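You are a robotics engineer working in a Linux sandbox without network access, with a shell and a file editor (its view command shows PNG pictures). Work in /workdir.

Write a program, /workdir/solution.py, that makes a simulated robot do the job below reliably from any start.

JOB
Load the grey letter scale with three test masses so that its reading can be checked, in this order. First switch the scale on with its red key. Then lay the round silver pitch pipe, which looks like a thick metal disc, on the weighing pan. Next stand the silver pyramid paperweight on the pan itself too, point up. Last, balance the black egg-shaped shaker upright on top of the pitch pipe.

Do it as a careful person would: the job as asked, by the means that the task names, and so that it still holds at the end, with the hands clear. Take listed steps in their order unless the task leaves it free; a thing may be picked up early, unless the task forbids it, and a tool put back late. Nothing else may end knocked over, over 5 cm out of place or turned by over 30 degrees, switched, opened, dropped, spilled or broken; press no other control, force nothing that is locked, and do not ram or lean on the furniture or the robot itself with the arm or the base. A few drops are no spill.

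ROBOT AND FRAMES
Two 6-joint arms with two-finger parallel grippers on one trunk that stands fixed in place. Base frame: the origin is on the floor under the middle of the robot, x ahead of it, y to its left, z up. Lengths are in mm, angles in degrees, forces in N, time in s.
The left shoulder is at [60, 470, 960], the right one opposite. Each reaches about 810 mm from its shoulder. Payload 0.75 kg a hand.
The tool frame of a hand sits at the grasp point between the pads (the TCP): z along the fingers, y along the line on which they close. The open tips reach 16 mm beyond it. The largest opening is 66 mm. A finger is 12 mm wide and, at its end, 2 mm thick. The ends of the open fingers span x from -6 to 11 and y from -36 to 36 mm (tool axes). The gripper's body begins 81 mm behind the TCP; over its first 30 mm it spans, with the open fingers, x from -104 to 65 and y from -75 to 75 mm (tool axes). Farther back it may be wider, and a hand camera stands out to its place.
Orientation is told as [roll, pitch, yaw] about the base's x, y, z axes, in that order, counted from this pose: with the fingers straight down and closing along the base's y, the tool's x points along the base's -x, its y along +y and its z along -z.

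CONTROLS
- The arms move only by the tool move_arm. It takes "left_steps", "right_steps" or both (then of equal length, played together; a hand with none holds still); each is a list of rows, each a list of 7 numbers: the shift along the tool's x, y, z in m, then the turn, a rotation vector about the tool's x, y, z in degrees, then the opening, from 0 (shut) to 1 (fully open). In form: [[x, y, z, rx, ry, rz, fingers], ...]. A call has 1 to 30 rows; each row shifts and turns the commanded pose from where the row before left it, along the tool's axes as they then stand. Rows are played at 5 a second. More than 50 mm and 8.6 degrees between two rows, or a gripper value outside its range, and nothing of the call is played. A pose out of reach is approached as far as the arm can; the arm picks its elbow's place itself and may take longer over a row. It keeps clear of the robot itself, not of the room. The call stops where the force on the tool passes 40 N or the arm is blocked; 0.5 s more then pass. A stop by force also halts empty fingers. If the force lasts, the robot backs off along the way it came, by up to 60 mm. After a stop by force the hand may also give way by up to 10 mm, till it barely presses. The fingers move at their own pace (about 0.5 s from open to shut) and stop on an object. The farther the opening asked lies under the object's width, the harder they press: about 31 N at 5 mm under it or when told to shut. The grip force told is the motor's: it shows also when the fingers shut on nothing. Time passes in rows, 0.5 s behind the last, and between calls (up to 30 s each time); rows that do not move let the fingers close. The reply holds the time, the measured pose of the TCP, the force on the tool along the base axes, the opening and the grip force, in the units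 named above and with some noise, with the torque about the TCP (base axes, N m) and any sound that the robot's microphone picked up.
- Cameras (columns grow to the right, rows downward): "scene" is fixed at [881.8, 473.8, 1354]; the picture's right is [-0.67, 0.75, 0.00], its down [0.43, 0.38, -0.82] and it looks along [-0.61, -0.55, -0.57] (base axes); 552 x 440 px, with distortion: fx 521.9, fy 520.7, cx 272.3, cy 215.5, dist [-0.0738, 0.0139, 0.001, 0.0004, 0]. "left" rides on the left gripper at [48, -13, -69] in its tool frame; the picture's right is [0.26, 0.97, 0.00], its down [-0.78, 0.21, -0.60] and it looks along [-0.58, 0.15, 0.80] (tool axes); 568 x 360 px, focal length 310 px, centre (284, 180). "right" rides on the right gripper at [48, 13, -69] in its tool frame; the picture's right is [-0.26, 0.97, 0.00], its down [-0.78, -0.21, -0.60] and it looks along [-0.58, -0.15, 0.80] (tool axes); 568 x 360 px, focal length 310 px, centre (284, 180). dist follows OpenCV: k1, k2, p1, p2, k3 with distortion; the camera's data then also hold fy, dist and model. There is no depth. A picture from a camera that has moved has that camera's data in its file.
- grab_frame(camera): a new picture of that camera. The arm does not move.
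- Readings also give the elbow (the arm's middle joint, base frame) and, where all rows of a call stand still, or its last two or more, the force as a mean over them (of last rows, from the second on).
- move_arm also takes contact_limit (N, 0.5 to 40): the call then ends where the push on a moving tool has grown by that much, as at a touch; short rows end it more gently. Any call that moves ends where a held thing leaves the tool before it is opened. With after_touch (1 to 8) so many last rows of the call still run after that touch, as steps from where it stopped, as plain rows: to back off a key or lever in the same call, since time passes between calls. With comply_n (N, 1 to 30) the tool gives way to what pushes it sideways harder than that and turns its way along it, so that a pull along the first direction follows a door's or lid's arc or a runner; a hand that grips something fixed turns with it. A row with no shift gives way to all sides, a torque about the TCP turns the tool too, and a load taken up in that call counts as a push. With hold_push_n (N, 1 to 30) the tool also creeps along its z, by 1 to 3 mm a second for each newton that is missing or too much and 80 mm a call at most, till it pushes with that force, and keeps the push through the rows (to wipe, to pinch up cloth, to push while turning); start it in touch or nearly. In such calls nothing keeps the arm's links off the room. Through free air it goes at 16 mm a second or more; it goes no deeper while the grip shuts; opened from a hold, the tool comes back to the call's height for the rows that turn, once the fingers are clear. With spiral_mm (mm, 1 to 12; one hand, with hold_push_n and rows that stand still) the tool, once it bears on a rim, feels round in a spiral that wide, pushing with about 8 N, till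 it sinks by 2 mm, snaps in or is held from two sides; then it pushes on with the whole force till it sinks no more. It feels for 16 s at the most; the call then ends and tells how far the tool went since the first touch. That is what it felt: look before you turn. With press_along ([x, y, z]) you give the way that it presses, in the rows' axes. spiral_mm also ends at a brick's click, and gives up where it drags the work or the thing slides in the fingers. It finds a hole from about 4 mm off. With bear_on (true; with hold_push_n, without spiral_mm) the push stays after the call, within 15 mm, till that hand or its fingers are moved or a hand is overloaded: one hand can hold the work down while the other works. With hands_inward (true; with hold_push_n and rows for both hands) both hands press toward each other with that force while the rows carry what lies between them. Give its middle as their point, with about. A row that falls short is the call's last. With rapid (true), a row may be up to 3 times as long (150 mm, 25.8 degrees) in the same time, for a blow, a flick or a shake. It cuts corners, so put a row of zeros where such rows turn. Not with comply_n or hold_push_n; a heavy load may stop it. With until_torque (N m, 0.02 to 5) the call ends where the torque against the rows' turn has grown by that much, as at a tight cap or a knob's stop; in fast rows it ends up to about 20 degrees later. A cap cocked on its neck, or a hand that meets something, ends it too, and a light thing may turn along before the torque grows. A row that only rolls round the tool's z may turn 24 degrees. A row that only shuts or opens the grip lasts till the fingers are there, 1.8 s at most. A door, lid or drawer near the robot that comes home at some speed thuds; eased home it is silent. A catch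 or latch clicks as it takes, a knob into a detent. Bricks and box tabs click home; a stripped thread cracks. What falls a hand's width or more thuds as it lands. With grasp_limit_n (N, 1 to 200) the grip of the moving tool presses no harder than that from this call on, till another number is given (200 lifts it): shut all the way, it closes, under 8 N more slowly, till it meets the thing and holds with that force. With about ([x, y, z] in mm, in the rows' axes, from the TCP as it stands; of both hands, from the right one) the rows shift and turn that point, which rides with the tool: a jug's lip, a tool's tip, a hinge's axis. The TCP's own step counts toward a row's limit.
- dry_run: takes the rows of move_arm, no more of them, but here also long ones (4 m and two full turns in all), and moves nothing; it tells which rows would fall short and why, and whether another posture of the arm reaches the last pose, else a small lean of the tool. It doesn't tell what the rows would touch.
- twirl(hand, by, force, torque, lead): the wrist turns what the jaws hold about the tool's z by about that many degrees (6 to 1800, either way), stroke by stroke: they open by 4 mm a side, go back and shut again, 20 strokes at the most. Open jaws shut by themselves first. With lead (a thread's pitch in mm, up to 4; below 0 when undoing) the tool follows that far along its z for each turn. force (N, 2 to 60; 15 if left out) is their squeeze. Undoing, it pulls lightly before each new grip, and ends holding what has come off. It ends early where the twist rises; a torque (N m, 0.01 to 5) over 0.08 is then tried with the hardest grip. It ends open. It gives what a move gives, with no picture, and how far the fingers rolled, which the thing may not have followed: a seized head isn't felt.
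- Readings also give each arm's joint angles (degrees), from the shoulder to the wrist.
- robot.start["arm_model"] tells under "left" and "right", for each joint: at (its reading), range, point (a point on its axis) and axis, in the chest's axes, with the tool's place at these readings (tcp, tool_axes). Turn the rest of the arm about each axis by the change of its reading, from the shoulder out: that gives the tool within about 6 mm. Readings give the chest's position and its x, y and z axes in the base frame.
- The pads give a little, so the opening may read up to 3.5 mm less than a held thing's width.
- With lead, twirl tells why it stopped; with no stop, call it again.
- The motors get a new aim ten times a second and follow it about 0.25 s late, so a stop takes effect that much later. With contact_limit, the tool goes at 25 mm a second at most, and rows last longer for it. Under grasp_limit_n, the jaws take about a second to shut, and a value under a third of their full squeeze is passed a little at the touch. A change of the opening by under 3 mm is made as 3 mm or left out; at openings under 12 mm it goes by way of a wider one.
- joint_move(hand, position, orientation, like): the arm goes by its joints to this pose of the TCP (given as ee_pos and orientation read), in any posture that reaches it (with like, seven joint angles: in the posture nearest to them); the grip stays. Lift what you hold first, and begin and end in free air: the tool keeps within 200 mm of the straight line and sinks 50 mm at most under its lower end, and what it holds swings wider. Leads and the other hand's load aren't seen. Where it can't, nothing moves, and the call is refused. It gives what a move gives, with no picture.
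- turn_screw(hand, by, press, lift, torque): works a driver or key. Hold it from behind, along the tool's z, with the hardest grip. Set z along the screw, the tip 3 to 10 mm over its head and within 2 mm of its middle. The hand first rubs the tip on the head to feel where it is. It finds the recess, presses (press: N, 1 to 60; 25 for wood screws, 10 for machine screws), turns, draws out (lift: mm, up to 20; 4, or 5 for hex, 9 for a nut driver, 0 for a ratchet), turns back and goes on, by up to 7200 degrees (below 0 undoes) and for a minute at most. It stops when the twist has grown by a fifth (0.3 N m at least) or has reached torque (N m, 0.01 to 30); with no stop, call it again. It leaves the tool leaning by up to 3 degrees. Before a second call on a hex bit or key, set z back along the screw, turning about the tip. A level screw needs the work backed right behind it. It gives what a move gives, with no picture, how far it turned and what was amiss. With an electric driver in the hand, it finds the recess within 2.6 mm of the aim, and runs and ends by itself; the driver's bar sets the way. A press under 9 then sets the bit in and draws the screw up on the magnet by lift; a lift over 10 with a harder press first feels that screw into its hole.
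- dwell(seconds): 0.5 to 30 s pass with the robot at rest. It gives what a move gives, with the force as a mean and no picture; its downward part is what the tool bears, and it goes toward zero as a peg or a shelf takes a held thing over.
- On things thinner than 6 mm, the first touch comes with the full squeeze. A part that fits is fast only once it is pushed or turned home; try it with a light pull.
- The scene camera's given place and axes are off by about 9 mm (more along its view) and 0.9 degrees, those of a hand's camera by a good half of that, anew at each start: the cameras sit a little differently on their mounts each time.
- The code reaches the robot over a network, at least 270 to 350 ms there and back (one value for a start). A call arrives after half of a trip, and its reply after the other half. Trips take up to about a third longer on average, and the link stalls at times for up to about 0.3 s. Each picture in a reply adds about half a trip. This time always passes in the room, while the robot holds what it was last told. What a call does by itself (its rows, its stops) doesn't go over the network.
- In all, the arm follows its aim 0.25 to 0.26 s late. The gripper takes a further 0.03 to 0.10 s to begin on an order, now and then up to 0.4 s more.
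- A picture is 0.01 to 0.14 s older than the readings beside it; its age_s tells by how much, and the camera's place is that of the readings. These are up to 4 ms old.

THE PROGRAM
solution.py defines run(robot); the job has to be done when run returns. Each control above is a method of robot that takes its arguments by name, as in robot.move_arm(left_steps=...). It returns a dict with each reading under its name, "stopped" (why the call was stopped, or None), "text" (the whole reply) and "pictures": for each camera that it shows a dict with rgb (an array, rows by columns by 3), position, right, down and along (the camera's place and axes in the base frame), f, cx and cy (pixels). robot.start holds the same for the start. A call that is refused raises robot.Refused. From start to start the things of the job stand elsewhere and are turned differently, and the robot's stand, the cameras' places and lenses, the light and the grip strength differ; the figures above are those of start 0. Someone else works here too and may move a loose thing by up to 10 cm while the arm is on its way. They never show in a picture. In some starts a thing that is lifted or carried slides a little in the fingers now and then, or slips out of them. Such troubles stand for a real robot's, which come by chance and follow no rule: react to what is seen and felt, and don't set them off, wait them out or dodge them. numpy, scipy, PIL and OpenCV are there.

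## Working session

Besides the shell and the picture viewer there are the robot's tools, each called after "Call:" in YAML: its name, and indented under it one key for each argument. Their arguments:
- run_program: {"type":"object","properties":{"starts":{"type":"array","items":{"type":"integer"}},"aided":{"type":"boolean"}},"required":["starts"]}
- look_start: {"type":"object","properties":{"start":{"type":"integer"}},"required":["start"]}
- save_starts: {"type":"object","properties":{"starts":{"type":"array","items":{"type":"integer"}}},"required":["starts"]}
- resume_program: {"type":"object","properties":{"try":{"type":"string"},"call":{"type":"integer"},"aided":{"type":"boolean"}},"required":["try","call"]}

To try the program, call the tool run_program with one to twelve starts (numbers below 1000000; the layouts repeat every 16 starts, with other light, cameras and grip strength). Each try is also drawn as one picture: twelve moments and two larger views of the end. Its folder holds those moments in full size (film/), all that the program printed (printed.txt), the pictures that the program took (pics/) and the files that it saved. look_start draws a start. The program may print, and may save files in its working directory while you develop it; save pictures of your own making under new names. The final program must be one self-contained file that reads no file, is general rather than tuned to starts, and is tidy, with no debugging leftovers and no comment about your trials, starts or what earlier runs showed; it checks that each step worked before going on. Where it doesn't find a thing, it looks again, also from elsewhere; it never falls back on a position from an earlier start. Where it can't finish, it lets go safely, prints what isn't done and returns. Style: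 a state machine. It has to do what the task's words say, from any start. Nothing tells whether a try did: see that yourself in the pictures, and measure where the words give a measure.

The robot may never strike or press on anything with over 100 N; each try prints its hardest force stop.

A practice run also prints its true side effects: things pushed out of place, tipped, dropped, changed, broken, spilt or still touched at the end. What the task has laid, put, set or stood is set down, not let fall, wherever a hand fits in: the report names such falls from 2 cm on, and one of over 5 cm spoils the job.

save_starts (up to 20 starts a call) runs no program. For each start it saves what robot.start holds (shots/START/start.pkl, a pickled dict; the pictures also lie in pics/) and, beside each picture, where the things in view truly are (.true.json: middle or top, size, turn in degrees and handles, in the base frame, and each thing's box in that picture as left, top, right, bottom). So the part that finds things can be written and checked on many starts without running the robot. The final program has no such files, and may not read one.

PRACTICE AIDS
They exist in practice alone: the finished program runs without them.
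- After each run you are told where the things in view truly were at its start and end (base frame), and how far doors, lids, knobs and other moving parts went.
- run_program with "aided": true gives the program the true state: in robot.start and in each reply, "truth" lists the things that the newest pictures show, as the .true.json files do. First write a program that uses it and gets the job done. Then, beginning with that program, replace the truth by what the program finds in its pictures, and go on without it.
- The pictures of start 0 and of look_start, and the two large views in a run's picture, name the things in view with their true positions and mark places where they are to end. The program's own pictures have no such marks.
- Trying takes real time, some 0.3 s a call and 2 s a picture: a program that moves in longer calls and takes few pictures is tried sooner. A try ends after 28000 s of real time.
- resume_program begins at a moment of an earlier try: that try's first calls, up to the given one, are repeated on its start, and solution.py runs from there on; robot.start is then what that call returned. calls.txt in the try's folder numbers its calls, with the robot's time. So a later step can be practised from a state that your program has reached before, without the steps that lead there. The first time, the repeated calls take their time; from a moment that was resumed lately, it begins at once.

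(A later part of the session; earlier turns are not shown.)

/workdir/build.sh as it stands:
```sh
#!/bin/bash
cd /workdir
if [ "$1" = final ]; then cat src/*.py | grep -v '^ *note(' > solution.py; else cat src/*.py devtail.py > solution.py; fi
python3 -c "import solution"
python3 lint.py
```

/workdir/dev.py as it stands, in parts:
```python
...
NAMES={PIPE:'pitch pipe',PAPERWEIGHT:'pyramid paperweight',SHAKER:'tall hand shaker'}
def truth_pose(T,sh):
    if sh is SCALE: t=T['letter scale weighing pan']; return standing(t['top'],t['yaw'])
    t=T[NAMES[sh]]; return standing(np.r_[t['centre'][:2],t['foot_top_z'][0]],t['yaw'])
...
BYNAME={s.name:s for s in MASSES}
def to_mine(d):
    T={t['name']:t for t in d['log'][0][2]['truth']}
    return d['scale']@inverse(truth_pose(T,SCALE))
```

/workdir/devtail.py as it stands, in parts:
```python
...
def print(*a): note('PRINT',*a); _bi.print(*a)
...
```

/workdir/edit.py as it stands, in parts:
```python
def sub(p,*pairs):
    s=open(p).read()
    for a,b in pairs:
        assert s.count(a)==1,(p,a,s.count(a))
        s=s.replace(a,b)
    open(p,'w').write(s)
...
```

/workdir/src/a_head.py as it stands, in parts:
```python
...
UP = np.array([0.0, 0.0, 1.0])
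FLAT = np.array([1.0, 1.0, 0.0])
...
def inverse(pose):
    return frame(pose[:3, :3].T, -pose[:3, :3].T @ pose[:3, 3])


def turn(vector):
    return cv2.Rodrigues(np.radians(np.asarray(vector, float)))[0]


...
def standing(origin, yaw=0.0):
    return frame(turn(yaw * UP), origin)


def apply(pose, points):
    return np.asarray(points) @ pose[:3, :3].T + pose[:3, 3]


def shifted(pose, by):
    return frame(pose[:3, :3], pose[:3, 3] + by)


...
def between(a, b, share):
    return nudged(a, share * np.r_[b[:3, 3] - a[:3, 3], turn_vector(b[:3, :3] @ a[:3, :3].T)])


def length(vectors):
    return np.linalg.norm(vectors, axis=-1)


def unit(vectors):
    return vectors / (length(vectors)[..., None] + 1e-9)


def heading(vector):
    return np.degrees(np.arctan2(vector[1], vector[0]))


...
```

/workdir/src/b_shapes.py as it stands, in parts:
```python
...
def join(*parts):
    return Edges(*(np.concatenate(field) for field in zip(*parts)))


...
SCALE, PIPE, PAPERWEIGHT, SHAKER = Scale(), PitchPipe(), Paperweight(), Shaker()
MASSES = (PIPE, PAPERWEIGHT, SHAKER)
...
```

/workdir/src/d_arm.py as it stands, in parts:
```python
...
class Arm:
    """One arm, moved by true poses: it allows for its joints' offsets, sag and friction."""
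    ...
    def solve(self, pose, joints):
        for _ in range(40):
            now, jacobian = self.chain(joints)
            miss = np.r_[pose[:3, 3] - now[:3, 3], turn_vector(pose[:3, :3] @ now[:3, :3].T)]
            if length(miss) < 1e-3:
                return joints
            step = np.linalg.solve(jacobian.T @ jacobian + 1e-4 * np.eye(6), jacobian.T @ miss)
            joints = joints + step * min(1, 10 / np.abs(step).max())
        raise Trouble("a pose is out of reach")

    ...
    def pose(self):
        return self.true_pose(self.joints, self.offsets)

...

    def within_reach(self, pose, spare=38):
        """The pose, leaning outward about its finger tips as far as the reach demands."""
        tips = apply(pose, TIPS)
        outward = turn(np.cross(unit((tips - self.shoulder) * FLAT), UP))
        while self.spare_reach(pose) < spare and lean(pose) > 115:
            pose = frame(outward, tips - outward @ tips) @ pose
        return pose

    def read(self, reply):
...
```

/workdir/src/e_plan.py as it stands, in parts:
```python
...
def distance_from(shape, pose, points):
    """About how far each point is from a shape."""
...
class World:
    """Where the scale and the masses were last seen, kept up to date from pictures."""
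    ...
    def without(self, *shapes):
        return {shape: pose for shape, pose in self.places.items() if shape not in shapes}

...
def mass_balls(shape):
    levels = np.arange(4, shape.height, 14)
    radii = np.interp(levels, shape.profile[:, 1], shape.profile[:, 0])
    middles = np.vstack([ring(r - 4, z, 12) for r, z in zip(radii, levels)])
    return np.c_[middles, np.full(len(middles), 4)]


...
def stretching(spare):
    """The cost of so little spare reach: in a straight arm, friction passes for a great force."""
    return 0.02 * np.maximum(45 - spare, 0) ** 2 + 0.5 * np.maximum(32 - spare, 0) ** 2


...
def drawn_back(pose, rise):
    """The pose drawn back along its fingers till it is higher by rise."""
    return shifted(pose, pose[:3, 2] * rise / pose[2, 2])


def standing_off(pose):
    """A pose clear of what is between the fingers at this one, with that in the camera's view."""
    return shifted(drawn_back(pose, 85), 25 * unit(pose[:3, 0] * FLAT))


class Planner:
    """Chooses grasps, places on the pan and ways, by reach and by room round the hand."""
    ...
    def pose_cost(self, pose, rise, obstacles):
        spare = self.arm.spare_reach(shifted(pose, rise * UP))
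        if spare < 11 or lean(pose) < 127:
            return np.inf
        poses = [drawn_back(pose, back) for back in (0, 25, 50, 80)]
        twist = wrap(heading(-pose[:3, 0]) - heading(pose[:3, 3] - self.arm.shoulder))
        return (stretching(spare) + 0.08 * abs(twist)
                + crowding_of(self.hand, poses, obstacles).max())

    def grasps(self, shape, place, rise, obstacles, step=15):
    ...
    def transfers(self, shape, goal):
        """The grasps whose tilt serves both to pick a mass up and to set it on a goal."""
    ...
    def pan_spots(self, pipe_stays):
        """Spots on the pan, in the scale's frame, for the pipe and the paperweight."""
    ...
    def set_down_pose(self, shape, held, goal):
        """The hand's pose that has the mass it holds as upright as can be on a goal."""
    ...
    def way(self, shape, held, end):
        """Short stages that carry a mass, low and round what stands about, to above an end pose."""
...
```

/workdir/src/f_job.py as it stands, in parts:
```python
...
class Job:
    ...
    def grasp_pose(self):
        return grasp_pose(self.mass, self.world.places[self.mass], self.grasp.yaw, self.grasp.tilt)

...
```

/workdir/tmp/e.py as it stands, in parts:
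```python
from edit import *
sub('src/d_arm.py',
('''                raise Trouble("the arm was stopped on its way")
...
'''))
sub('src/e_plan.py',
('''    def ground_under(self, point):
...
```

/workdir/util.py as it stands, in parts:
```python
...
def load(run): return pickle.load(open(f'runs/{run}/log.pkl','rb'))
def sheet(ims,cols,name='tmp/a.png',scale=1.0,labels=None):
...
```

```bash
cd /workdir && cat > tmp/k.py <<'E'
from dev import *
g=lambda im:(255*(im/255.)**.7); ims=[]
for run in ('017_start18','017_start15'):
    d=load(run); ims+=[g(v['pic']['rgb']) for v in d['views'][-5:-1]]
    print(distance_from(SCALE,d['scale'],apply(to_mine(d),[d['views'][-1]['truth'][NAMES[SHAKER]]['centre']])))
sheet(ims,4,scale=.65)
class R: pass
d=load('017_start18'); L=d['log']; r=R(); r.start=L[0][2]; arm=Arm(r,'left'); print(arm.span,arm.wrist,arm.pivots-arm.shoulder, r.start['arm_model']['left']['range'])
arm.read(L[46][2]); print(arm.joints)
P=standing([409,252,793]); yaw=heading(P[:3,3]-arm.shoulder)
for t in (0,20,30,35,45):
  for f in (lambda p:p,standing_off):
    p=f(grasp_pose(SHAKER,P,yaw,t))
    try: j=arm.solve(p,arm.joints)
    except Trouble: j=None
    print(t,(apply(p,arm.wrist)-arm.shoulder).round(),j)
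E
OMP_NUM_THREADS=1 python3 - < tmp/k.py
```

```text
[22.17]
[69.78]
605.8629787127624 [  -0.14    0.02 -199.71] [[   0.      0.    -48.1 ]
 [   0.      0.      0.  ]
 [  60.29  -49.72  295.7 ]
 [ 212.65 -175.26  264.1 ]
 [ 288.93 -238.09  248.3 ]
 [ 288.03 -237.29  143.6 ]] [[-175.0, 175.0], [-104.0, 70.0], [0.0, 0.0], [2.0, 178.0], [-175.0, 175.0], [-105.0, 126.0], [-175.0, 175.0]]
[ 30.52   7.56 135.26   0.64   4.17   2.79]
0 [ 353. -220.   57.] [ 31.97  25.35 103.55  -0.    51.15  -0.05]
0 [ 331. -207.  142.] [ 31.97  12.69 104.55  -0.    62.8   -0.05]
20 [ 293. -183.   47.] [ 31.97  16.87 120.96   0.01  22.21  -0.06]
20 [ 246. -153.  132.] [ 31.97  -3.22 127.84   0.01  35.43  -0.06]
30 [ 265. -166.   33.] [ 31.97  14.92 128.69   0.05   6.43  -0.1 ]
30 [ 202. -126.  118.] [ 31.97 -10.34 139.1    0.02  21.3   -0.07]
35 [ 252. -158.   24.] [ 31.97  14.72 132.2   -0.25  -1.87   0.19]
35 [ 181. -113.  109.] [ 31.97 -13.71 144.74   0.04  14.02  -0.09]
45 [ 229. -143.    1.] [ 31.97  16.21 138.25  -0.03 -19.41  -0.03]
45 [136. -85.  86.] [ 31.96 -20.16 156.33  -0.82  -1.12   0.76]
```

View /workdir/tmp/a.png

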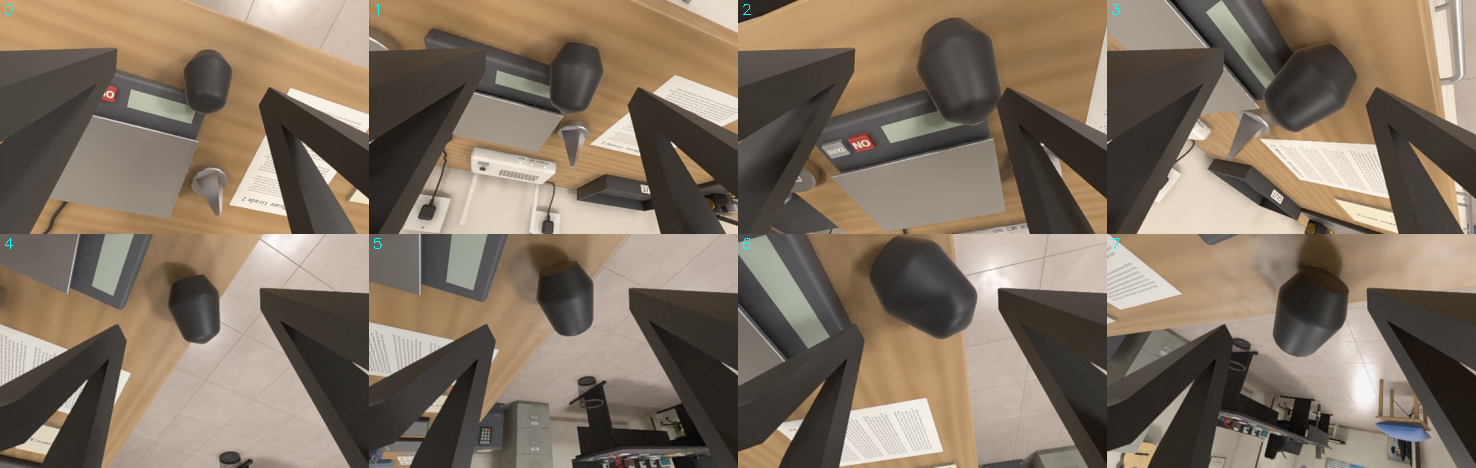

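```bash
cd /workdir && cat > tmp/k.py <<'E'
from dev import *
import os
for run in sorted(os.listdir('runs')):
    if not '013'<run<'016' or not os.path.exists(f'runs/{run}/log.pkl'): continue
    d=load(run); L=d['log']; side=d['side']
    J=np.array([[i]+l[2][side+'_joint angles'] for i,l in enumerate(L) if l[0]=='move_arm']); k=J[:,6].argmin()
    print(run,'min j5',J[k,[0,5,6,7]].round(),L[int(J[k,0])][3]['mass'],'|j4|',np.abs(J[:,5]).max(),'|j6|',np.abs(J[:,7]).max(),'j5max',J[:,6].max())
E
OMP_NUM_THREADS=1 python3 - < tmp/k.py
```

```text
013_start1 min j5 [ 91.  19.  31. -24.] paperweight |j4| 44.0 |j6| 68.9 j5max 105.4
013_start13 min j5 [193.  -0.  22.   1.] shaker |j4| 41.7 |j6| 79.0 j5max 99.4
013_start14 min j5 [ 120.   78.   32. -107.] paperweight |j4| 79.2 |j6| 107.9 j5max 104.6
013_start2 min j5 [ 90.  25.  40. -48.] paperweight |j4| 30.2 |j6| 83.7 j5max 105.9
013_start3 min j5 [135.  -0.  13.  -0.] shaker |j4| 5.0 |j6| 21.0 j5max 117.0
013_start5 min j5 [ 38.   2.  58. -47.] pitch pipe |j4| 3.1 |j6| 49.6 j5max 108.3
014_start10 min j5 [ 68.  19.  39. -28.] paperweight |j4| 34.3 |j6| 66.0 j5max 99.1
014_start23 min j5 [131.   4.  39.  -4.] shaker |j4| 3.9 |j6| 29.0 j5max 121.1
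014_start33 min j5 [106.  19.  31. -24.] paperweight |j4| 36.9 |j6| 62.1 j5max 109.5
014_start5 min j5 [106.   2.  57.  -3.] shaker |j4| 3.0 |j6| 64.1 j5max 107.9
015_start12 min j5 [138.   4.  44.  -7.] shaker |j4| 4.4 |j6| 31.9 j5max 121.3
015_start16 min j5 [105.   2.  31.   2.] shaker |j4| 55.1 |j6| 83.1 j5max 100.4
015_start18 min j5 [66. -6. 27. 16.] pitch pipe |j4| 30.5 |j6| 89.6 j5max 104.4
015_start19 min j5 [142.   6.   9.  -6.] shaker |j4| 5.8 |j6| 21.4 j5max 116.7
015_start20 min j5 [131.  -2.  44.   4.] shaker |j4| 2.1 |j6| 21.1 j5max 117.6
015_start22 min j5 [159.  49.  12. -58.] paperweight |j4| 67.0 |j6| 92.4 j5max 99.7
015_start24 min j5 [ 82.  13.  44. -22.] paperweight |j4| 23.5 |j6| 60.9 j5max 104.3
015_start6 min j5 [127.   0.  14.  -2.] shaker |j4| 60.3 |j6| 97.2 j5max 105.7
```

```bash
cd /workdir && cat > tmp/e2.py <<'E'
from edit import *
sub('src/d_arm.py',
('''            if length(miss) < 1e-3:
                return joints
''','''            if length(miss) < (1e-3 if attempt < 30 else 0.5):
                return joints
'''),
('''        for _ in range(40):
''','''        for attempt in range(60):
'''),
('''    def within_reach(self''','''    def wrist_bend(self, pose):
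        """About how far the wrist is from straight, where its joints would swing wildly."""
        wrist = apply(pose, self.wrist) - self.shoulder
        across = unit(np.cross(UP, wrist))
        droop = np.degrees(np.arccos(min(length(wrist) / self.span, 1)))
        down = np.cross(turn(droop * across) @ unit(wrist), pose[:3, 2]) @ across
        return np.degrees(np.hypot(max(down, 0), pose[:3, 2] @ across) + min(down, 0) / 2)

    def within_reach(self'''))
sub('src/e_plan.py',
('''        return (stretching(spare) + 0.08 * abs(twist)
''','''        return (stretching(spare) + 0.08 * abs(twist)
                + 0.1 * max(25 - self.arm.wrist_bend(pose), 0) ** 2
'''))
E
python3 - < tmp/e2.py; ./build.sh; cat > tmp/k.py <<'E'
from dev import *
class R: pass
d=load('015_start22'); L=d['log']; r=R(); r.start=L[0][2]; arm=Arm(r,'left')
for i in (20,60,100,150,159,190):
    while L[i][0]!='move_arm': i+=1
    arm.read(L[i][2]); print(arm.joints[3:].round(),arm.wrist_bend(arm.read_pose))
E
OMP_NUM_THREADS=1 python3 - < tmp/k.py; cat t_plan.py | head -30
```

```text
name trouble 1106
unused set()
long [] lines 1504
[-0. 71. -2.] 54.28418993756911
[ 2. 40. -6.] 36.65711442731429
[ 49.  22. -62.] 21.737691447190418
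[ 50.  22. -64.] 21.639106307189437
[ 49.  13. -58.] 12.6740865603725
[-2. 52.  2.] 45.4491645979184
exec(open('dev.py').read())
note=lambda *a:None
class R: pass
for s in map(int,sys.argv[1:]):
    r=R(); r.start=pickle.load(open(f'shots/{s}/start.pkl','rb')); T={t['name']:t for t in json.load(open(f'shots/{s}/pics/000_scene.true.json'))['things']}
    w=World(); w.places={sh:truth_pose(T,sh) for sh in (SCALE,)+MASSES}
    a=Arm(r,'left' if w.scale[1,3]>-100 else 'right'); P=Planner(a,w); t0=time.time()
    sp=P.pan_spots(False); o='%2d %s %s %.0fs'%(s,sp[PIPE][:2].astype(int),sp[PAPERWEIGHT][:2].astype(int),time.time()-t0)
    for sh in MASSES:
        if sh is PAPERWEIGHT: sp=P.pan_spots(True); o+=' %s'%sp[sh][:2].astype(int)
        goal=apply(w.scale,sp[sh]) if sh is not SHAKER else apply(w.places[PIPE],16*UP)
        g=min(P.transfers(sh,goal)); gp=grasp_pose(sh,w.places[sh],g.yaw,g.tilt); held=inverse(gp)@w.places[sh]
        a.joints=a.solve(gp,a.home); end=P.set_down_pose(sh,held,goal); way=P.way(sh,held,end)
        def room(poses,ob,balls): return min([(distance_from(k,p,apply(q,balls[:,:3]))-balls[:,3]).min() for k,p in ob.items() for q in poses]+[99])
        b=mass_balls(sh); b[:,:3]=apply(held,b[:,:3]); b=np.vstack([b,P.hand])
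        fine=[between(x,y,k) for x,y in zip([gp]+way,way) for k in (.25,.5,.75,1)]
        o+=' | c%3.0f t%2d w%3.0f sp%3.0f rm%2.0f>%2.0f>%2.0f sp%3.0f n%d h%2.0f'%(g.cost,g.tilt,wrap(g.yaw-heading(gp[:3,3]-a.shoulder)),a.spare_reach(gp),room([drawn_back(gp,k) for k in range(0,90,10)]+[standing_off(gp)],w.without(sh),P.hand),room(fine,w.without(sh,SCALE),b),room([drawn_back(end,k) for k in range(0,90,10)],w.without(sh,SCALE,PIPE if sh is SHAKER else None),P.hand),min(map(a.spare_reach,way)),len(way),max((q@held)[2,3] for q in way)-w.desk)
        w.places[sh]=end@held
    print(o,flush=True)
```

```bash
cd /workdir && cat > t_events.py <<'E'
from dev import *
import os
for run in sorted(os.listdir('runs')):
    if not sys.argv[1]<run<sys.argv[2] or not os.path.exists(f'runs/{run}/log.pkl'): continue
    d=load(run); L=d['log']; side=d['side']; last={}; o=[]; sh=np.array([60,470 if side=='left' else -470]); mt={}
    for i,l in enumerate(L):
        for t in l[2].get('truth') or []:
            n=t['name']
            if 'centre' not in t: continue
            c=np.array(t['centre']); held=[k[3]['mass'] for k in L[max(i-3,0):i+1] if k[3] and k[3]['held'] is not None]
            mine=held and NAMES[BYNAME[held[0]]]==n
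            if mine: mt[n[:5]]=max(mt.get(n[:5],0),t.get('tilt',0))
            if n in last and length((c-last[n])[:2])>6 and not mine: o.append('%d %s moved %s R%d>%d'%(i,n[:12],(c-last[n]).astype(int),length(last[n][:2]-sh),length(c[:2]-sh)))
            if mine and l[2].get('stopped'): o.append('%d %s SLIP tilt%d gap%d'%(i,n[:5],t.get('tilt',0),l[2][side+'_finger_gap']))
            last[n]=c
    o+=['%s tilt %d'%kv for kv in mt.items() if kv[1]>3]
    if o: print(run,'; '.join(o))
E
OMP_NUM_THREADS=1 python3 t_events.py 013 016
```

```text
013_start1 34 pitch pipe moved [-53  75   0] R581>489; 52 pitch SLIP tilt0 gap0
013_start13 80 pyram SLIP tilt1 gap18; 120 pyram SLIP tilt2 gap16; pyram tilt 4
013_start14 47 pitch SLIP tilt0 gap0; 58 pitch pipe moved [ 64 -33   0] R494>558
014_start10 tall  tilt 4
014_start33 42 pitch SLIP tilt0 gap0; 65 pitch SLIP tilt0 gap0; 120 pyram SLIP tilt2 gap20
015_start12 32 pitch pipe moved [34 49  0] R345>404
015_start18 34 pitch pipe moved [ 72 -27   0] R535>598
015_start19 34 pitch pipe moved [ 13 -63   0] R269>255
015_start22 35 pitch pipe moved [61 52  0] R518>510; 101 pyram SLIP tilt1 gap28; tall  tilt 12
```

Call:
run_program:
  starts: [25,26,27,28,29,30,31,35]
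  aided: true

```text
start 25: the program ran to its end; ended at 224 s after 140 calls; force stops 0; side effects: none; picture: runs/018_start25/film.png
truly, at the start (base frame, mm): letter scale power key middle [392.0, 140.0, 822.0], slid to -0.0 (shut 0.0, open 3.0); pitch pipe middle [326.0, 46.0, 806.0], turned 58.0 degrees; letter scale weighing pan top [487.0, 105.0, 831.0], turned -130.0 degrees; pyramid paperweight middle [522.0, 252.0, 834.0], turned 26.0 degrees; tall hand shaker middle [439.0, 323.0, 832.0], turned -88.0 degrees; letter scale tare key middle [374.0, 118.0, 822.0], slid to -0.0 (shut 0.0, open 3.0); letter scale pan middle [487.0, 105.0, 829.0], slid to -0.0 (shut -1.0, open 6.0); letter scale middle [468.0, 121.0, 809.0], turned -130.0 degrees; internet router pairing key middle [627.0, -26.0, 832.0], slid to -0.0 (shut 0.0, open 3.0); letter scale cord middle [612.0, -136.0, 815.0]; certificate middle [612.0, 340.0, 799.0], its own corners [[581.0, 464.0, 799.0], [484.0, 352.0, 799.0], [644.0, 215.0, 799.0], [740.0, 328.0, 799.0]], 100% lying open; internet router power switch middle [653.0, -47.0, 835.0], turned to 24.0 degrees (shut 0.0, open 24.0); internet router right aerial middle [700.0, -107.0, 880.0], turned to 0.0 degrees (shut 0.0, open 80.0); letter scale plug middle [700.0, -231.0, 928.0], turned -130.0 degrees; internet router middle [705.0, 0.0, 814.0], turned -130.0 degrees; paper shredder start key middle [220.0, -258.0, 680.0], slid to -0.0 (shut 0.0, open 3.0)
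truly, at the end (base frame, mm): letter scale power key middle [392.0, 140.0, 822.0], slid to -0.0 (shut 0.0, open 3.0); pitch pipe middle [443.0, 86.0, 838.0], turned 68.0 degrees; letter scale weighing pan top [487.0, 106.0, 830.0], turned -130.0 degrees; pyramid paperweight middle [495.0, 151.0, 866.0], turned -24.0 degrees; tall hand shaker middle [444.0, 86.0, 880.0], turned -108.0 degrees; letter scale tare key middle [374.0, 118.0, 822.0], slid to -0.0 (shut 0.0, open 3.0); letter scale middle [468.0, 122.0, 809.0], turned -130.0 degrees; letter scale pan middle [487.0, 106.0, 828.0], slid to 0.8 (shut -1.0, open 6.0); paper shredder plug middle [481.0, -491.0, 858.0], turned -130.0 degrees; paper shredder power switch middle [175.0, -312.0, 683.0], turned to -0.0 degrees (shut 0.0, open 24.0); paper shredder start key middle [220.0, -258.0, 680.0], slid to -0.0 (shut 0.0, open 3.0)
truly, parts that move: letter scale power key slides from 0 (shut) to 3 (open) mm: -0 at the start, -0 to 2.8 on the way, -0 at the end; letter scale tare key slides from 0 (shut) to 3 (open) mm: -0 at the start, -0 to -0 on the way, -0 at the end; letter scale pan slides from -1 (shut) to 6 (open) mm: -0 at the start, -0 to 3.6 on the way, 0.8 at the end; internet router pairing key slides from 0 (shut) to 3 (open) mm: -0 at the start, -0 to -0 on the way, -0 at the end; internet router power switch turns from 0 (shut) to 24 (open) degrees: 24 at the start, 24 to 24 on the way, 24 at the end; internet router right aerial turns from 0 (shut) to 80 (open) degrees: 0 at the start, 0 to 0 on the way, 0 at the end; paper shredder start key slides from 0 (shut) to 3 (open) mm: -0 at the start, -0 to -0 on the way, -0 at the end; paper shredder feed lid turns from 0 (shut) to 95 (open) degrees: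 -0 at the start, -0 to -0 on the way, -0 at the end
The scale is on and loaded.

start 26: the program ran to its end; ended at 225 s after 140 calls; force stops 0; side effects: none; picture: runs/018_start26/film.png
truly, at the start (base frame, mm): letter scale power key middle [464.0, 117.0, 833.0], slid to -0.0 (shut 0.0, open 3.0); pitch pipe middle [416.0, 3.0, 817.0], turned 59.0 degrees; letter scale weighing pan top [555.0, 73.0, 842.0], turned -136.0 degrees; pyramid paperweight middle [664.0, 166.0, 845.0], turned 117.0 degrees; tall hand shaker middle [579.0, 256.0, 844.0], turned -13.0 degrees; letter scale tare key middle [444.0, 97.0, 833.0], slid to -0.0 (shut 0.0, open 3.0); letter scale middle [538.0, 91.0, 820.0], turned -136.0 degrees; letter scale pan middle [555.0, 73.0, 840.0], slid to -0.0 (shut -1.0, open 6.0); certificate middle [702.0, 295.0, 810.0], its own corners [[683.0, 422.0, 810.0], [576.0, 319.0, 810.0], [722.0, 168.0, 811.0], [829.0, 270.0, 810.0]], 100% lying open; paper shredder start key middle [255.0, -263.0, 691.0], slid to -0.0 (shut 0.0, open 3.0); paper shredder power switch middle [204.0, -311.0, 694.0], turned to -0.0 degrees (shut 0.0, open 24.0)
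truly, at the end (base frame, mm): letter scale power key middle [464.0, 117.0, 833.0], slid to -0.0 (shut 0.0, open 3.0); pitch pipe middle [511.0, 59.0, 850.0], turned 39.0 degrees; letter scale weighing pan top [555.0, 74.0, 842.0], turned -136.0 degrees; pyramid paperweight middle [568.0, 121.0, 878.0], turned 87.0 degrees; tall hand shaker middle [513.0, 59.0, 892.0], turned -33.0 degrees; letter scale tare key middle [444.0, 97.0, 833.0], slid to -0.0 (shut 0.0, open 3.0); paper shredder power switch middle [204.0, -311.0, 694.0], turned to -0.0 degrees (shut 0.0, open 24.0); paper shredder start key middle [255.0, -263.0, 691.0], slid to -0.0 (shut 0.0, open 3.0)
truly, parts that move: letter scale power key slides from 0 (shut) to 3 (open) mm: -0 at the start, -0 to 2.3 on the way, -0 at the end; letter scale tare key slides from 0 (shut) to 3 (open) mm: -0 at the start, -0 to -0 on the way, -0 at the end; letter scale pan slides from -1 (shut) to 6 (open) mm: -0 at the start, -0 to 1.8 on the way, 0.8 at the end; paper shredder start key slides from 0 (shut) to 3 (open) mm: -0 at the start, -0 to -0 on the way, -0 at the end; paper shredder power switch turns from 0 (shut) to 24 (open) degrees: -0 at the start, -0 to -0 on the way, -0 at the end; internet router pairing key slides from 0 (shut) to 3 (open) mm: -0 at the start, -0 to -0 on the way, -0 at the end; internet router power switch turns from 0 (shut) to 24 (open) degrees: 24 at the start, 24 to 24 on the way, 24 at the end; counter right top drawer slides from 0 (shut) to 360 (open) mm: 0 at the start, 0 to 0 on the way, 0 at the end
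The scale is on and loaded.

start 27: the program ran to its end; ended at 226 s after 143 calls; force stops 0; side effects: none; picture: runs/018_start27/film.png
truly, at the start (base frame, mm): letter scale power key middle [375.0, -210.0, 828.0], slid to -0.0 (shut 0.0, open 3.0); pitch pipe middle [274.0, -284.0, 812.0], turned -1.0 degrees; letter scale weighing pan top [407.0, -307.0, 837.0], turned 178.0 degrees; pyramid paperweight middle [569.0, -406.0, 840.0], turned 102.0 degrees; tall hand shaker middle [558.0, -219.0, 838.0], turned 69.0 degrees; letter scale pan middle [407.0, -307.0, 835.0], slid to -0.0 (shut -1.0, open 6.0); letter scale middle [407.0, -282.0, 815.0], turned 178.0 degrees; letter scale tare key middle [347.0, -209.0, 828.0], slid to -0.0 (shut 0.0, open 3.0); internet router pairing key middle [390.0, -498.0, 838.0], slid to -0.0 (shut 0.0, open 3.0); internet router power switch middle [389.0, -532.0, 841.0], turned to 24.0 degrees (shut 0.0, open 24.0); letter scale cord middle [294.0, -554.0, 820.0]; internet router right aerial middle [371.0, -605.0, 886.0], turned to 0.0 degrees (shut 0.0, open 80.0); internet router middle [458.0, -544.0, 820.0], turned 178.0 degrees; letter scale plug middle [273.0, -682.0, 934.0], turned 178.0 degrees; internet router left aerial middle [541.0, -611.0, 886.0], turned to 0.0 degrees (shut 0.0, open 80.0); certificate middle [668.0, -261.0, 804.0], its own corners [[747.0, -159.0, 804.0], [599.0, -153.0, 804.0], [590.0, -362.0, 805.0], [738.0, -369.0, 804.0]], 100% lying open
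truly, at the end (base frame, mm): letter scale power key middle [375.0, -210.0, 828.0], slid to -0.0 (shut 0.0, open 3.0); pitch pipe middle [367.0, -283.0, 844.0], turned 19.0 degrees; letter scale weighing pan top [407.0, -307.0, 836.0], turned 178.0 degrees; pyramid paperweight middle [448.0, -330.0, 872.0], turned 122.0 degrees; tall hand shaker middle [369.0, -282.0, 886.0], turned 69.0 degrees; letter scale pan middle [407.0, -307.0, 834.0], slid to 0.8 (shut -1.0, open 6.0); letter scale tare key middle [347.0, -209.0, 828.0], slid to -0.0 (shut 0.0, open 3.0); letter scale middle [407.0, -282.0, 815.0], turned 178.0 degrees; internet router pairing key middle [390.0, -498.0, 838.0], slid to -0.0 (shut 0.0, open 3.0); internet router power switch middle [389.0, -532.0, 841.0], turned to 24.0 degrees (shut 0.0, open 24.0); internet router right aerial middle [371.0, -605.0, 886.0], turned to 0.0 degrees (shut 0.0, open 80.0); letter scale cord middle [293.0, -554.0, 820.0]; letter scale plug middle [273.0, -682.0, 934.0], turned 178.0 degrees; internet router middle [458.0, -544.0, 820.0], turned 178.0 degrees; internet router left aerial middle [541.0, -611.0, 886.0], turned to 0.0 degrees (shut 0.0, open 80.0)
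truly, parts that move: letter scale power key slides from 0 (shut) to 3 (open) mm: -0 at the start, -0 to 2.6 on the way, -0 at the end; letter scale pan slides from -1 (shut) to 6 (open) mm: -0 at the start, -0 to 3 on the way, 0.8 at the end; letter scale tare key slides from 0 (shut) to 3 (open) mm: -0 at the start, -0 to -0 on the way, -0 at the end; internet router pairing key slides from 0 (shut) to 3 (open) mm: -0 at the start, -0 to -0 on the way, -0 at the end; internet router power switch turns from 0 (shut) to 24 (open) degrees: 24 at the start, 24 to 24 on the way, 24 at the end; internet router right aerial turns from 0 (shut) to 80 (open) degrees: 0 at the start, 0 to 0 on the way, 0 at the end; internet router left aerial turns from 0 (shut) to 80 (open) degrees: 0 at the start, 0 to 0 on the way, 0 at the end; counter right top drawer slides from 0 (shut) to 360 (open) mm: 0 at the start, 0 to 0 on the way, 0 at the end
The scale is on and loaded.

start 28: the program ran to its end; ended at 220 s after 138 calls; force stops 0; side effects: none; picture: runs/018_start28/film.png
truly, at the start (base frame, mm): letter scale power key middle [390.0, -244.0, 819.0], slid to -0.0 (shut 0.0, open 3.0); pitch pipe middle [290.0, -212.0, 803.0], turned 1.0 degrees; letter scale weighing pan top [414.0, -342.0, 828.0], turned 174.0 degrees; pyramid paperweight middle [546.0, -441.0, 831.0], turned -157.0 degrees; tall hand shaker middle [558.0, -172.0, 829.0], turned -173.0 degrees; letter scale tare key middle [362.0, -241.0, 819.0], slid to -0.0 (shut 0.0, open 3.0); letter scale pan middle [414.0, -342.0, 826.0], slid to -0.0 (shut -1.0, open 6.0); letter scale middle [417.0, -317.0, 806.0], turned 174.0 degrees; internet router pairing key middle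 [383.0, -532.0, 829.0], slid to -0.0 (shut 0.0, open 3.0); internet router power switch middle [379.0, -565.0, 832.0], turned to 24.0 degrees (shut 0.0, open 24.0); internet router right aerial middle [356.0, -637.0, 877.0], turned to 0.0 degrees (shut 0.0, open 80.0); letter scale cord middle [283.0, -580.0, 811.0]; internet router middle [448.0, -582.0, 811.0], turned 174.0 degrees; letter scale plug middle [252.0, -706.0, 925.0], turned 174.0 degrees; internet router left aerial middle [525.0, -656.0, 877.0], turned to 0.0 degrees (shut 0.0, open 80.0)
truly, at the end (base frame, mm): letter scale power key middle [390.0, -244.0, 819.0], slid to -0.0 (shut 0.0, open 3.0); pitch pipe middle [374.0, -316.0, 835.0], turned 15.0 degrees; letter scale weighing pan top [414.0, -342.0, 827.0], turned 174.0 degrees; pyramid paperweight middle [453.0, -368.0, 863.0], turned -157.0 degrees; tall hand shaker middle [374.0, -315.0, 877.0], turned -172.0 degrees; letter scale pan middle [414.0, -342.0, 825.0], slid to 0.8 (shut -1.0, open 6.0); letter scale tare key middle [362.0, -241.0, 819.0], slid to -0.0 (shut 0.0, open 3.0); letter scale middle [417.0, -317.0, 806.0], turned 174.0 degrees; internet router pairing key middle [383.0, -532.0, 829.0], slid to -0.0 (shut 0.0, open 3.0); internet router power switch middle [379.0, -565.0, 832.0], turned to 24.0 degrees (shut 0.0, open 24.0); internet router right aerial middle [356.0, -637.0, 877.0], turned to 0.0 degrees (shut 0.0, open 80.0); letter scale cord middle [283.0, -580.0, 811.0]; letter scale plug middle [252.0, -706.0, 925.0], turned 174.0 degrees; internet router middle [448.0, -582.0, 811.0], turned 174.0 degrees
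truly, parts that move: letter scale power key slides from 0 (shut) to 3 (open) mm: -0 at the start, -0 to 2.9 on the way, -0 at the end; letter scale tare key slides from 0 (shut) to 3 (open) mm: -0 at the start, -0 to -0 on the way, -0 at the end; letter scale pan slides from -1 (shut) to 6 (open) mm: -0 at the start, -0 to 3 on the way, 0.8 at the end; internet router pairing key slides from 0 (shut) to 3 (open) mm: -0 at the start, -0 to -0 on the way, -0 at the end; internet router power switch turns from 0 (shut) to 24 (open) degrees: 24 at the start, 24 to 24 on the way, 24 at the end; internet router right aerial turns from 0 (shut) to 80 (open) degrees: 0 at the start, 0 to 0 on the way, 0 at the end; internet router left aerial turns from 0 (shut) to 80 (open) degrees: 0 at the start, 0 to 0 on the way, 0 at the end; counter right top drawer slides from 0 (shut) to 360 (open) mm: 0 at the start, 0 to 0 on the way, 0 at the end
The scale is on and loaded.

start 29: the program ran to its end; ended at 231 s after 145 calls; force stops 0; side effects: none; picture: runs/018_start29/film.png
truly, at the start (base frame, mm): letter scale power key middle [468.0, 72.0, 822.0], slid to -0.0 (shut 0.0, open 3.0); pitch pipe middle [456.0, -61.0, 806.0], turned -135.0 degrees; letter scale weighing pan top [561.0, 30.0, 831.0], turned -134.0 degrees; pyramid paperweight middle [608.0, 193.0, 834.0], turned 41.0 degrees; tall hand shaker middle [460.0, 189.0, 832.0], turned -156.0 degrees; letter scale tare key middle [449.0, 52.0, 822.0], slid to -0.0 (shut 0.0, open 3.0); letter scale middle [543.0, 48.0, 809.0], turned -134.0 degrees; letter scale pan middle [561.0, 30.0, 829.0], slid to -0.0 (shut -1.0, open 6.0); certificate middle [703.0, 255.0, 798.0], its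 own corners [[681.0, 381.0, 798.0], [577.0, 276.0, 798.0], [725.0, 128.0, 799.0], [830.0, 233.0, 798.0]], 100% lying open; internet router pairing key middle [691.0, -111.0, 832.0], slid to -0.0 (shut 0.0, open 3.0); letter scale cord middle [667.0, -220.0, 814.0]; paper shredder start key middle [267.0, -312.0, 680.0], slid to -0.0 (shut 0.0, open 3.0); internet router power switch middle [715.0, -134.0, 835.0], turned to 24.0 degrees (shut 0.0, open 24.0); counter right top drawer middle [639.0, 156.0, 618.0], slid to 0.0 (shut 0.0, open 360.0)
truly, at the end (base frame, mm): letter scale power key middle [468.0, 72.0, 822.0], slid to -0.0 (shut 0.0, open 3.0); pitch pipe middle [513.0, 20.0, 838.0], turned -165.0 degrees; pyramid paperweight middle [573.0, 76.0, 866.0], turned 32.0 degrees; tall hand shaker middle [516.0, 18.0, 880.0], turned -166.0 degrees; letter scale tare key middle [449.0, 52.0, 822.0], slid to -0.0 (shut 0.0, open 3.0); paper shredder start key middle [267.0, -312.0, 680.0], slid to -0.0 (shut 0.0, open 3.0); paper shredder power switch middle [218.0, -362.0, 683.0], turned to -0.0 degrees (shut 0.0, open 24.0)
truly, parts that move: letter scale power key slides from 0 (shut) to 3 (open) mm: -0 at the start, -0 to 3 on the way, -0 at the end; letter scale tare key slides from 0 (shut) to 3 (open) mm: -0 at the start, -0 to -0 on the way, -0 at the end; letter scale pan slides from -1 (shut) to 6 (open) mm: -0 at the start, -0 to 3.4 on the way, 0.8 at the end; internet router pairing key slides from 0 (shut) to 3 (open) mm: -0 at the start, -0 to -0 on the way, -0 at the end; paper shredder start key slides from 0 (shut) to 3 (open) mm: -0 at the start, -0 to -0 on the way, -0 at the end; internet router power switch turns from 0 (shut) to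 24 (open) degrees: 24 at the start, 24 to 24 on the way, 24 at the end; counter right top drawer slides from 0 (shut) to 360 (open) mm: 0 at the start, 0 to 0 on the way, 0 at the end; paper shredder power switch turns from 0 (shut) to 24 (open) degrees: -0 at the start, -0 to -0 on the way, -0 at the end
The scale is on and loaded.

start 30: the program ran to its end; ended at 247 s after 145 calls; force stops 0; side effects: none; picture: runs/018_start30/film.png
truly, at the start (base frame, mm): letter scale power key middle [432.0, 141.0, 816.0], slid to -0.0 (shut 0.0, open 3.0); pitch pipe middle [337.0, 57.0, 800.0], turned 158.0 degrees; letter scale weighing pan top [526.0, 103.0, 825.0], turned -132.0 degrees; pyramid paperweight middle [629.0, 189.0, 828.0], turned -136.0 degrees; tall hand shaker middle [496.0, 325.0, 826.0], turned -110.0 degrees; letter scale tare key middle [413.0, 120.0, 816.0], slid to -0.0 (shut 0.0, open 3.0); letter scale pan middle [526.0, 103.0, 823.0], slid to -0.0 (shut -1.0, open 6.0); letter scale middle [507.0, 120.0, 803.0], turned -132.0 degrees; internet router pairing key middle [662.0, -32.0, 826.0], slid to -0.0 (shut 0.0, open 3.0); letter scale cord middle [642.0, -142.0, 808.0]; internet router power switch middle [686.0, -55.0, 829.0], turned to 24.0 degrees (shut 0.0, open 24.0); internet router right aerial middle [731.0, -116.0, 874.0], turned to 0.0 degrees (shut 0.0, open 80.0); paper shredder start key middle [247.0, -251.0, 674.0], slid to -0.0 (shut 0.0, open 3.0); certificate middle [659.0, 333.0, 792.0], its own corners [[631.0, 459.0, 792.0], [531.0, 350.0, 792.0], [686.0, 208.0, 793.0], [786.0, 317.0, 792.0]], 100% lying open; letter scale plug middle [728.0, -240.0, 922.0], turned -132.0 degrees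; paper shredder feed lid middle [401.0, -309.0, 678.0], turned to -0.0 degrees (shut 0.0, open 95.0)
truly, at the end (base frame, mm): letter scale power key middle [432.0, 141.0, 816.0], slid to -0.0 (shut 0.0, open 3.0); pitch pipe middle [482.0, 85.0, 832.0], turned 168.0 degrees; letter scale weighing pan top [526.0, 103.0, 824.0], turned -132.0 degrees; pyramid paperweight middle [537.0, 149.0, 860.0], turned -114.0 degrees; tall hand shaker middle [481.0, 84.0, 874.0], turned -130.0 degrees; letter scale tare key middle [413.0, 120.0, 816.0], slid to -0.0 (shut 0.0, open 3.0); paper shredder power switch middle [200.0, -303.0, 677.0], turned to -0.0 degrees (shut 0.0, open 24.0); paper shredder start key middle [247.0, -251.0, 674.0], slid to -0.0 (shut 0.0, open 3.0)
truly, parts that move: letter scale power key slides from 0 (shut) to 3 (open) mm: -0 at the start, -0 to 2.8 on the way, -0 at the end; letter scale tare key slides from 0 (shut) to 3 (open) mm: -0 at the start, -0 to -0 on the way, -0 at the end; letter scale pan slides from -1 (shut) to 6 (open) mm: -0 at the start, -0 to 3.5 on the way, 0.8 at the end; internet router pairing key slides from 0 (shut) to 3 (open) mm: -0 at the start, -0 to -0 on the way, -0 at the end; internet router power switch turns from 0 (shut) to 24 (open) degrees: 24 at the start, 24 to 24 on the way, 24 at the end; internet router right aerial turns from 0 (shut) to 80 (open) degrees: 0 at the start, 0 to 0 on the way, 0 at the end; paper shredder start key slides from 0 (shut) to 3 (open) mm: -0 at the start, -0 to -0 on the way, -0 at the end; paper shredder feed lid turns from 0 (shut) to 95 (open) degrees: -0 at the start, -0 to -0 on the way, -0 at the end
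The scale is on and loaded.

start 31: the program ran to its end; ended at 247 s after 152 calls; force stops 0; side effects: none; picture: runs/018_start31/film.png
truly, at the start (base frame, mm): letter scale power key middle [394.0, -167.0, 821.0], slid to -0.0 (shut 0.0, open 3.0); pitch pipe middle [266.0, -197.0, 805.0], turned 99.0 degrees; letter scale weighing pan top [433.0, -260.0, 830.0], turned -178.0 degrees; pyramid paperweight middle [578.0, -290.0, 833.0], turned -13.0 degrees; tall hand shaker middle [467.0, -78.0, 831.0], turned 14.0 degrees; letter scale tare key middle [366.0, -168.0, 821.0], slid to -0.0 (shut 0.0, open 3.0); internet router right aerial middle [421.0, -560.0, 879.0], turned to 0.0 degrees (shut 0.0, open 80.0); internet router pairing key middle [432.0, -452.0, 831.0], slid to -0.0 (shut 0.0, open 3.0); internet router power switch middle [433.0, -486.0, 834.0], turned to 24.0 degrees (shut 0.0, open 24.0); letter scale plug middle [330.0, -645.0, 927.0], turned -178.0 degrees; letter scale middle [432.0, -235.0, 808.0], turned -178.0 degrees; letter scale cord middle [340.0, -515.0, 814.0]; letter scale pan middle [433.0, -260.0, 828.0], slid to -0.0 (shut -1.0, open 6.0); internet router middle [503.0, -492.0, 813.0], turned -178.0 degrees; internet router left aerial middle [591.0, -553.0, 879.0], turned to 0.0 degrees (shut 0.0, open 80.0); internet router plug middle [660.0, -631.0, 927.0], turned -178.0 degrees
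truly, at the end (base frame, mm): letter scale power key middle [394.0, -167.0, 821.0], slid to -0.0 (shut 0.0, open 3.0); pitch pipe middle [390.0, -241.0, 838.0], turned 79.0 degrees; letter scale weighing pan top [433.0, -260.0, 830.0], turned -178.0 degrees; pyramid paperweight middle [477.0, -282.0, 866.0], turned -23.0 degrees; tall hand shaker middle [393.0, -241.0, 880.0], turned 14.0 degrees; letter scale pan middle [433.0, -260.0, 828.0], slid to 0.8 (shut -1.0, open 6.0); letter scale tare key middle [366.0, -168.0, 821.0], slid to -0.0 (shut 0.0, open 3.0); internet router pairing key middle [432.0, -452.0, 831.0], slid to -0.0 (shut 0.0, open 3.0); letter scale middle [432.0, -235.0, 808.0], turned -178.0 degrees; letter scale cord middle [340.0, -515.0, 814.0]; internet router power switch middle [433.0, -486.0, 834.0], turned to 24.0 degrees (shut 0.0, open 24.0); internet router right aerial middle [421.0, -560.0, 879.0], turned to 0.0 degrees (shut 0.0, open 80.0); letter scale plug middle [330.0, -645.0, 927.0], turned -178.0 degrees; internet router middle [503.0, -492.0, 813.0], turned -178.0 degrees
truly, parts that move: letter scale power key slides from 0 (shut) to 3 (open) mm: -0 at the start, -0 to 2.7 on the way, -0 at the end; letter scale tare key slides from 0 (shut) to 3 (open) mm: -0 at the start, -0 to -0 on the way, -0 at the end; internet router right aerial turns from 0 (shut) to 80 (open) degrees: 0 at the start, 0 to 0 on the way, 0 at the end; internet router pairing key slides from 0 (shut) to 3 (open) mm: -0 at the start, -0 to -0 on the way, -0 at the end; internet router power switch turns from 0 (shut) to 24 (open) degrees: 24 at the start, 24 to 24 on the way, 24 at the end; letter scale pan slides from -1 (shut) to 6 (open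) mm: -0 at the start, -0 to 2.6 on the way, 0.8 at the end; internet router left aerial turns from 0 (shut) to 80 (open) degrees: 0 at the start, 0 to 0 on the way, 0 at the end; counter right top drawer slides from 0 (shut) to 360 (open) mm: 0 at the start, 0 to 0 on the way, 0 at the end
Setback: the shaker is not where it was
The scale is on and loaded.

start 35: the program ran to its end; ended at 263 s after 158 calls; force stops 0; side effects: none; picture: runs/018_start35/film.png
truly, at the start (base frame, mm): letter scale power key middle [398.0, -363.0, 822.0], slid to -0.0 (shut 0.0, open 3.0); pitch pipe middle [291.0, -332.0, 806.0], turned -2.0 degrees; letter scale weighing pan top [430.0, -459.0, 831.0], turned 178.0 degrees; pyramid paperweight middle [577.0, -567.0, 834.0], turned 87.0 degrees; tall hand shaker middle [691.0, -276.0, 832.0], turned -2.0 degrees; letter scale pan middle [430.0, -459.0, 829.0], slid to -0.0 (shut -1.0, open 6.0); letter scale middle [431.0, -434.0, 809.0], turned 178.0 degrees; letter scale tare key middle [370.0, -362.0, 822.0], slid to -0.0 (shut 0.0, open 3.0); internet router pairing key middle [415.0, -650.0, 832.0], slid to -0.0 (shut 0.0, open 3.0); internet router power switch middle [414.0, -684.0, 835.0], turned to 24.0 degrees (shut 0.0, open 24.0); internet router middle [483.0, -695.0, 814.0], turned 178.0 degrees; certificate middle [692.0, -411.0, 798.0], its own corners [[770.0, -309.0, 798.0], [622.0, -304.0, 798.0], [614.0, -514.0, 799.0], [762.0, -519.0, 798.0]], 100% lying open; letter scale cord middle [319.0, -706.0, 814.0]; internet router right aerial middle [396.0, -757.0, 880.0], turned to 0.0 degrees (shut 0.0, open 80.0); internet router left aerial middle [566.0, -762.0, 880.0],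 turned to 0.0 degrees (shut 0.0, open 80.0); letter scale plug middle [299.0, -835.0, 928.0], turned 178.0 degrees
truly, at the end (base frame, mm): letter scale power key middle [398.0, -363.0, 822.0], slid to -0.0 (shut 0.0, open 3.0); pitch pipe middle [390.0, -435.0, 838.0], turned -10.0 degrees; letter scale weighing pan top [430.0, -459.0, 830.0], turned 178.0 degrees; pyramid paperweight middle [471.0, -482.0, 866.0], turned 97.0 degrees; tall hand shaker middle [395.0, -435.0, 880.0], turned 6.0 degrees; letter scale tare key middle [370.0, -362.0, 822.0], slid to -0.0 (shut 0.0, open 3.0); letter scale pan middle [430.0, -459.0, 828.0], slid to 0.8 (shut -1.0, open 6.0); letter scale middle [431.0, -434.0, 809.0], turned 178.0 degrees; internet router pairing key middle [415.0, -650.0, 832.0], slid to -0.0 (shut 0.0, open 3.0); internet router power switch middle [414.0, -684.0, 835.0], turned to 24.0 degrees (shut 0.0, open 24.0); letter scale cord middle [319.0, -706.0, 814.0]; internet router right aerial middle [396.0, -757.0, 880.0], turned to 0.0 degrees (shut 0.0, open 80.0); letter scale plug middle [299.0, -835.0, 928.0], turned 178.0 degrees; internet router middle [483.0, -695.0, 814.0], turned 178.0 degrees
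truly, parts that move: letter scale power key slides from 0 (shut) to 3 (open) mm: -0 at the start, -0 to 2.7 on the way, -0 at the end; letter scale pan slides from -1 (shut) to 6 (open) mm: -0 at the start, -0 to 3.4 on the way, 0.8 at the end; letter scale tare key slides from 0 (shut) to 3 (open) mm: -0 at the start, -0 to -0 on the way, -0 at the end; internet router pairing key slides from 0 (shut) to 3 (open) mm: -0 at the start, -0 to -0 on the way, -0 at the end; internet router power switch turns from 0 (shut) to 24 (open) degrees: 24 at the start, 24 to 24 on the way, 24 at the end; internet router right aerial turns from 0 (shut) to 80 (open) degrees: 0 at the start, 0 to 0 on the way, 0 at the end; internet router left aerial turns from 0 (shut) to 80 (open) degrees: 0 at the start, 0 to 0 on the way, 0 at the end; counter right top drawer slides from 0 (shut) to 360 (open) mm: 0 at the start, 0 to 0 on the way, 0 at the end
Setback: the pitch pipe is not where it was
The scale is on and loaded.
```

```bash
cd /workdir && OMP_NUM_THREADS=1 python3 t_events.py 018 019; cat > t_mc.py <<'E'
exec(open('dev.py').read())
note=lambda *a:None
class R: pass
rng=np.random.default_rng(int(sys.argv[1])); t0=time.time(); n=bad=0
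while time.time()-t0<float(sys.argv[2]):
    s=rng.integers(16); r=R(); r.start=pickle.load(open(f'shots/{s}/start.pkl','rb')); T={t['name']:t for t in json.load(open(f'shots/{s}/pics/000_scene.true.json'))['things']}
    S=truth_pose(T,SCALE); a=Arm(r,'left' if S[1,3]>-100 else 'right'); w=World(S,a.shoulder); w.places.update({sh:truth_pose(T,sh) for sh in MASSES}); P=Planner(a,w)
    m=MASSES[rng.integers(3)]; p=shifted(w.places[m],standing((0,0,0),rng.uniform(0,360))[:3,0]*rng.uniform(50,100))
    if min(distance_from(k,q,p[None,:3,3]+5*UP)[0] for k,q in w.without(m).items())<40: continue
    w.places[m]=p; n+=1; o=''
    for sh in MASSES[:MASSES.index(m)+1]:
        if sh is not SHAKER: sp=P.pan_spots(sh is PAPERWEIGHT)
        goal=apply(w.scale,sp[sh]) if sh is not SHAKER else apply(w.places[PIPE],16*UP)
        if sh is not m: w.places[sh]=standing(goal); continue
        try:
            g=min(P.transfers(sh,goal)); gp=grasp_pose(sh,w.places[sh],g.yaw,g.tilt); held=inverse(gp)@w.places[sh]
            a.joints=a.solve(gp,a.home); end=P.set_down_pose(sh,held,goal); way=P.way(sh,held,end)
        except Exception as e: o=repr(e)[:40]; break
        def room(poses,ob,balls): return min([(distance_from(k,p,apply(q,balls[:,:3]))-balls[:,3]).min() for k,p in ob.items() for q in poses]+[99])
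        b=mass_balls(sh); b[:,:3]=apply(held,b[:,:3]); b=np.vstack([b,P.hand])
        fine=[between(x,y,k) for x,y in zip([gp]+way,way) for k in (.25,.5,.75,1)]
        rm=(room([drawn_back(gp,k) for k in range(0,90,10)]+[standing_off(gp)],w.without(sh),P.hand),room(fine,w.without(sh,SCALE),b),room([drawn_back(end,k) for k in range(0,90,10)],w.without(sh,SCALE,PIPE if sh is SHAKER else None),P.hand))
        spare=min(map(a.spare_reach,fine)); bend=min(map(a.wrist_bend,fine+[end])); h=max((q@held)[2,3] for q in way)-w.desk
        if min(rm)<4 or spare<20 or bend<8 or h>70: o='t%d room %d %d %d spare %d bend %d h %d'%(g.tilt,*rm,spare,bend,h)
    if o: bad+=1; print(s,m.name,apply(inverse(S),p[:3,3])[:2].astype(int),'R%d'%length((p[:3,3]-a.shoulder)*FLAT),o,flush=True)
print(n,bad)
E
(OMP_NUM_THREADS=1 python3 t_mc.py 1 500 > tmp/mc1.txt &  OMP_NUM_THREADS=1 python3 t_mc.py 2 500 > tmp/mc2.txt; wait); cat tmp/mc1.txt tmp/mc2.txt
```

```text
018_start31 99 tall hand sh moved [65 -1  0] R565>612
018_start35 35 pitch pipe moved [-11 -70   0] R269>230; tall  tilt 4
6 paperweight [-164   56] R769 ValueError('min() iterable argument is e
0 paperweight [-144   66] R745 t51 room 0 17 16 spare 11 bend 24 h 46
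6 paperweight [-150   43] R753 t51 room -1 26 25 spare 12 bend 27 h 46
1 paperweight [-172  155] R752 t51 room 10 23 19 spare 17 bend 18 h 46
3 shaker [-326 -152] R717 t48 room 85 12 36 spare 34 bend 7 h 62
6 paperweight [-178   37] R755 t51 room 9 24 23 spare 14 bend 24 h 46
1 paperweight [-123  172] R757 t51 room -3 23 18 spare 11 bend 21 h 46
184 7
8 paperweight [-201  -35] R597 t9 room 5 3 16 spare 23 bend 53 h 71
10 paperweight [-200   73] R757 t51 room 16 20 14 spare 12 bend 23 h 46
10 paperweight [-167   80] R751 t51 room 5 23 20 spare 16 bend 25 h 46
3 shaker [-318 -121] R702 t45 room 87 12 37 spare 41 bend 7 h 62
10 paperweight [-176   78] R753 t51 room 7 21 16 spare 15 bend 23 h 46
194 5
```

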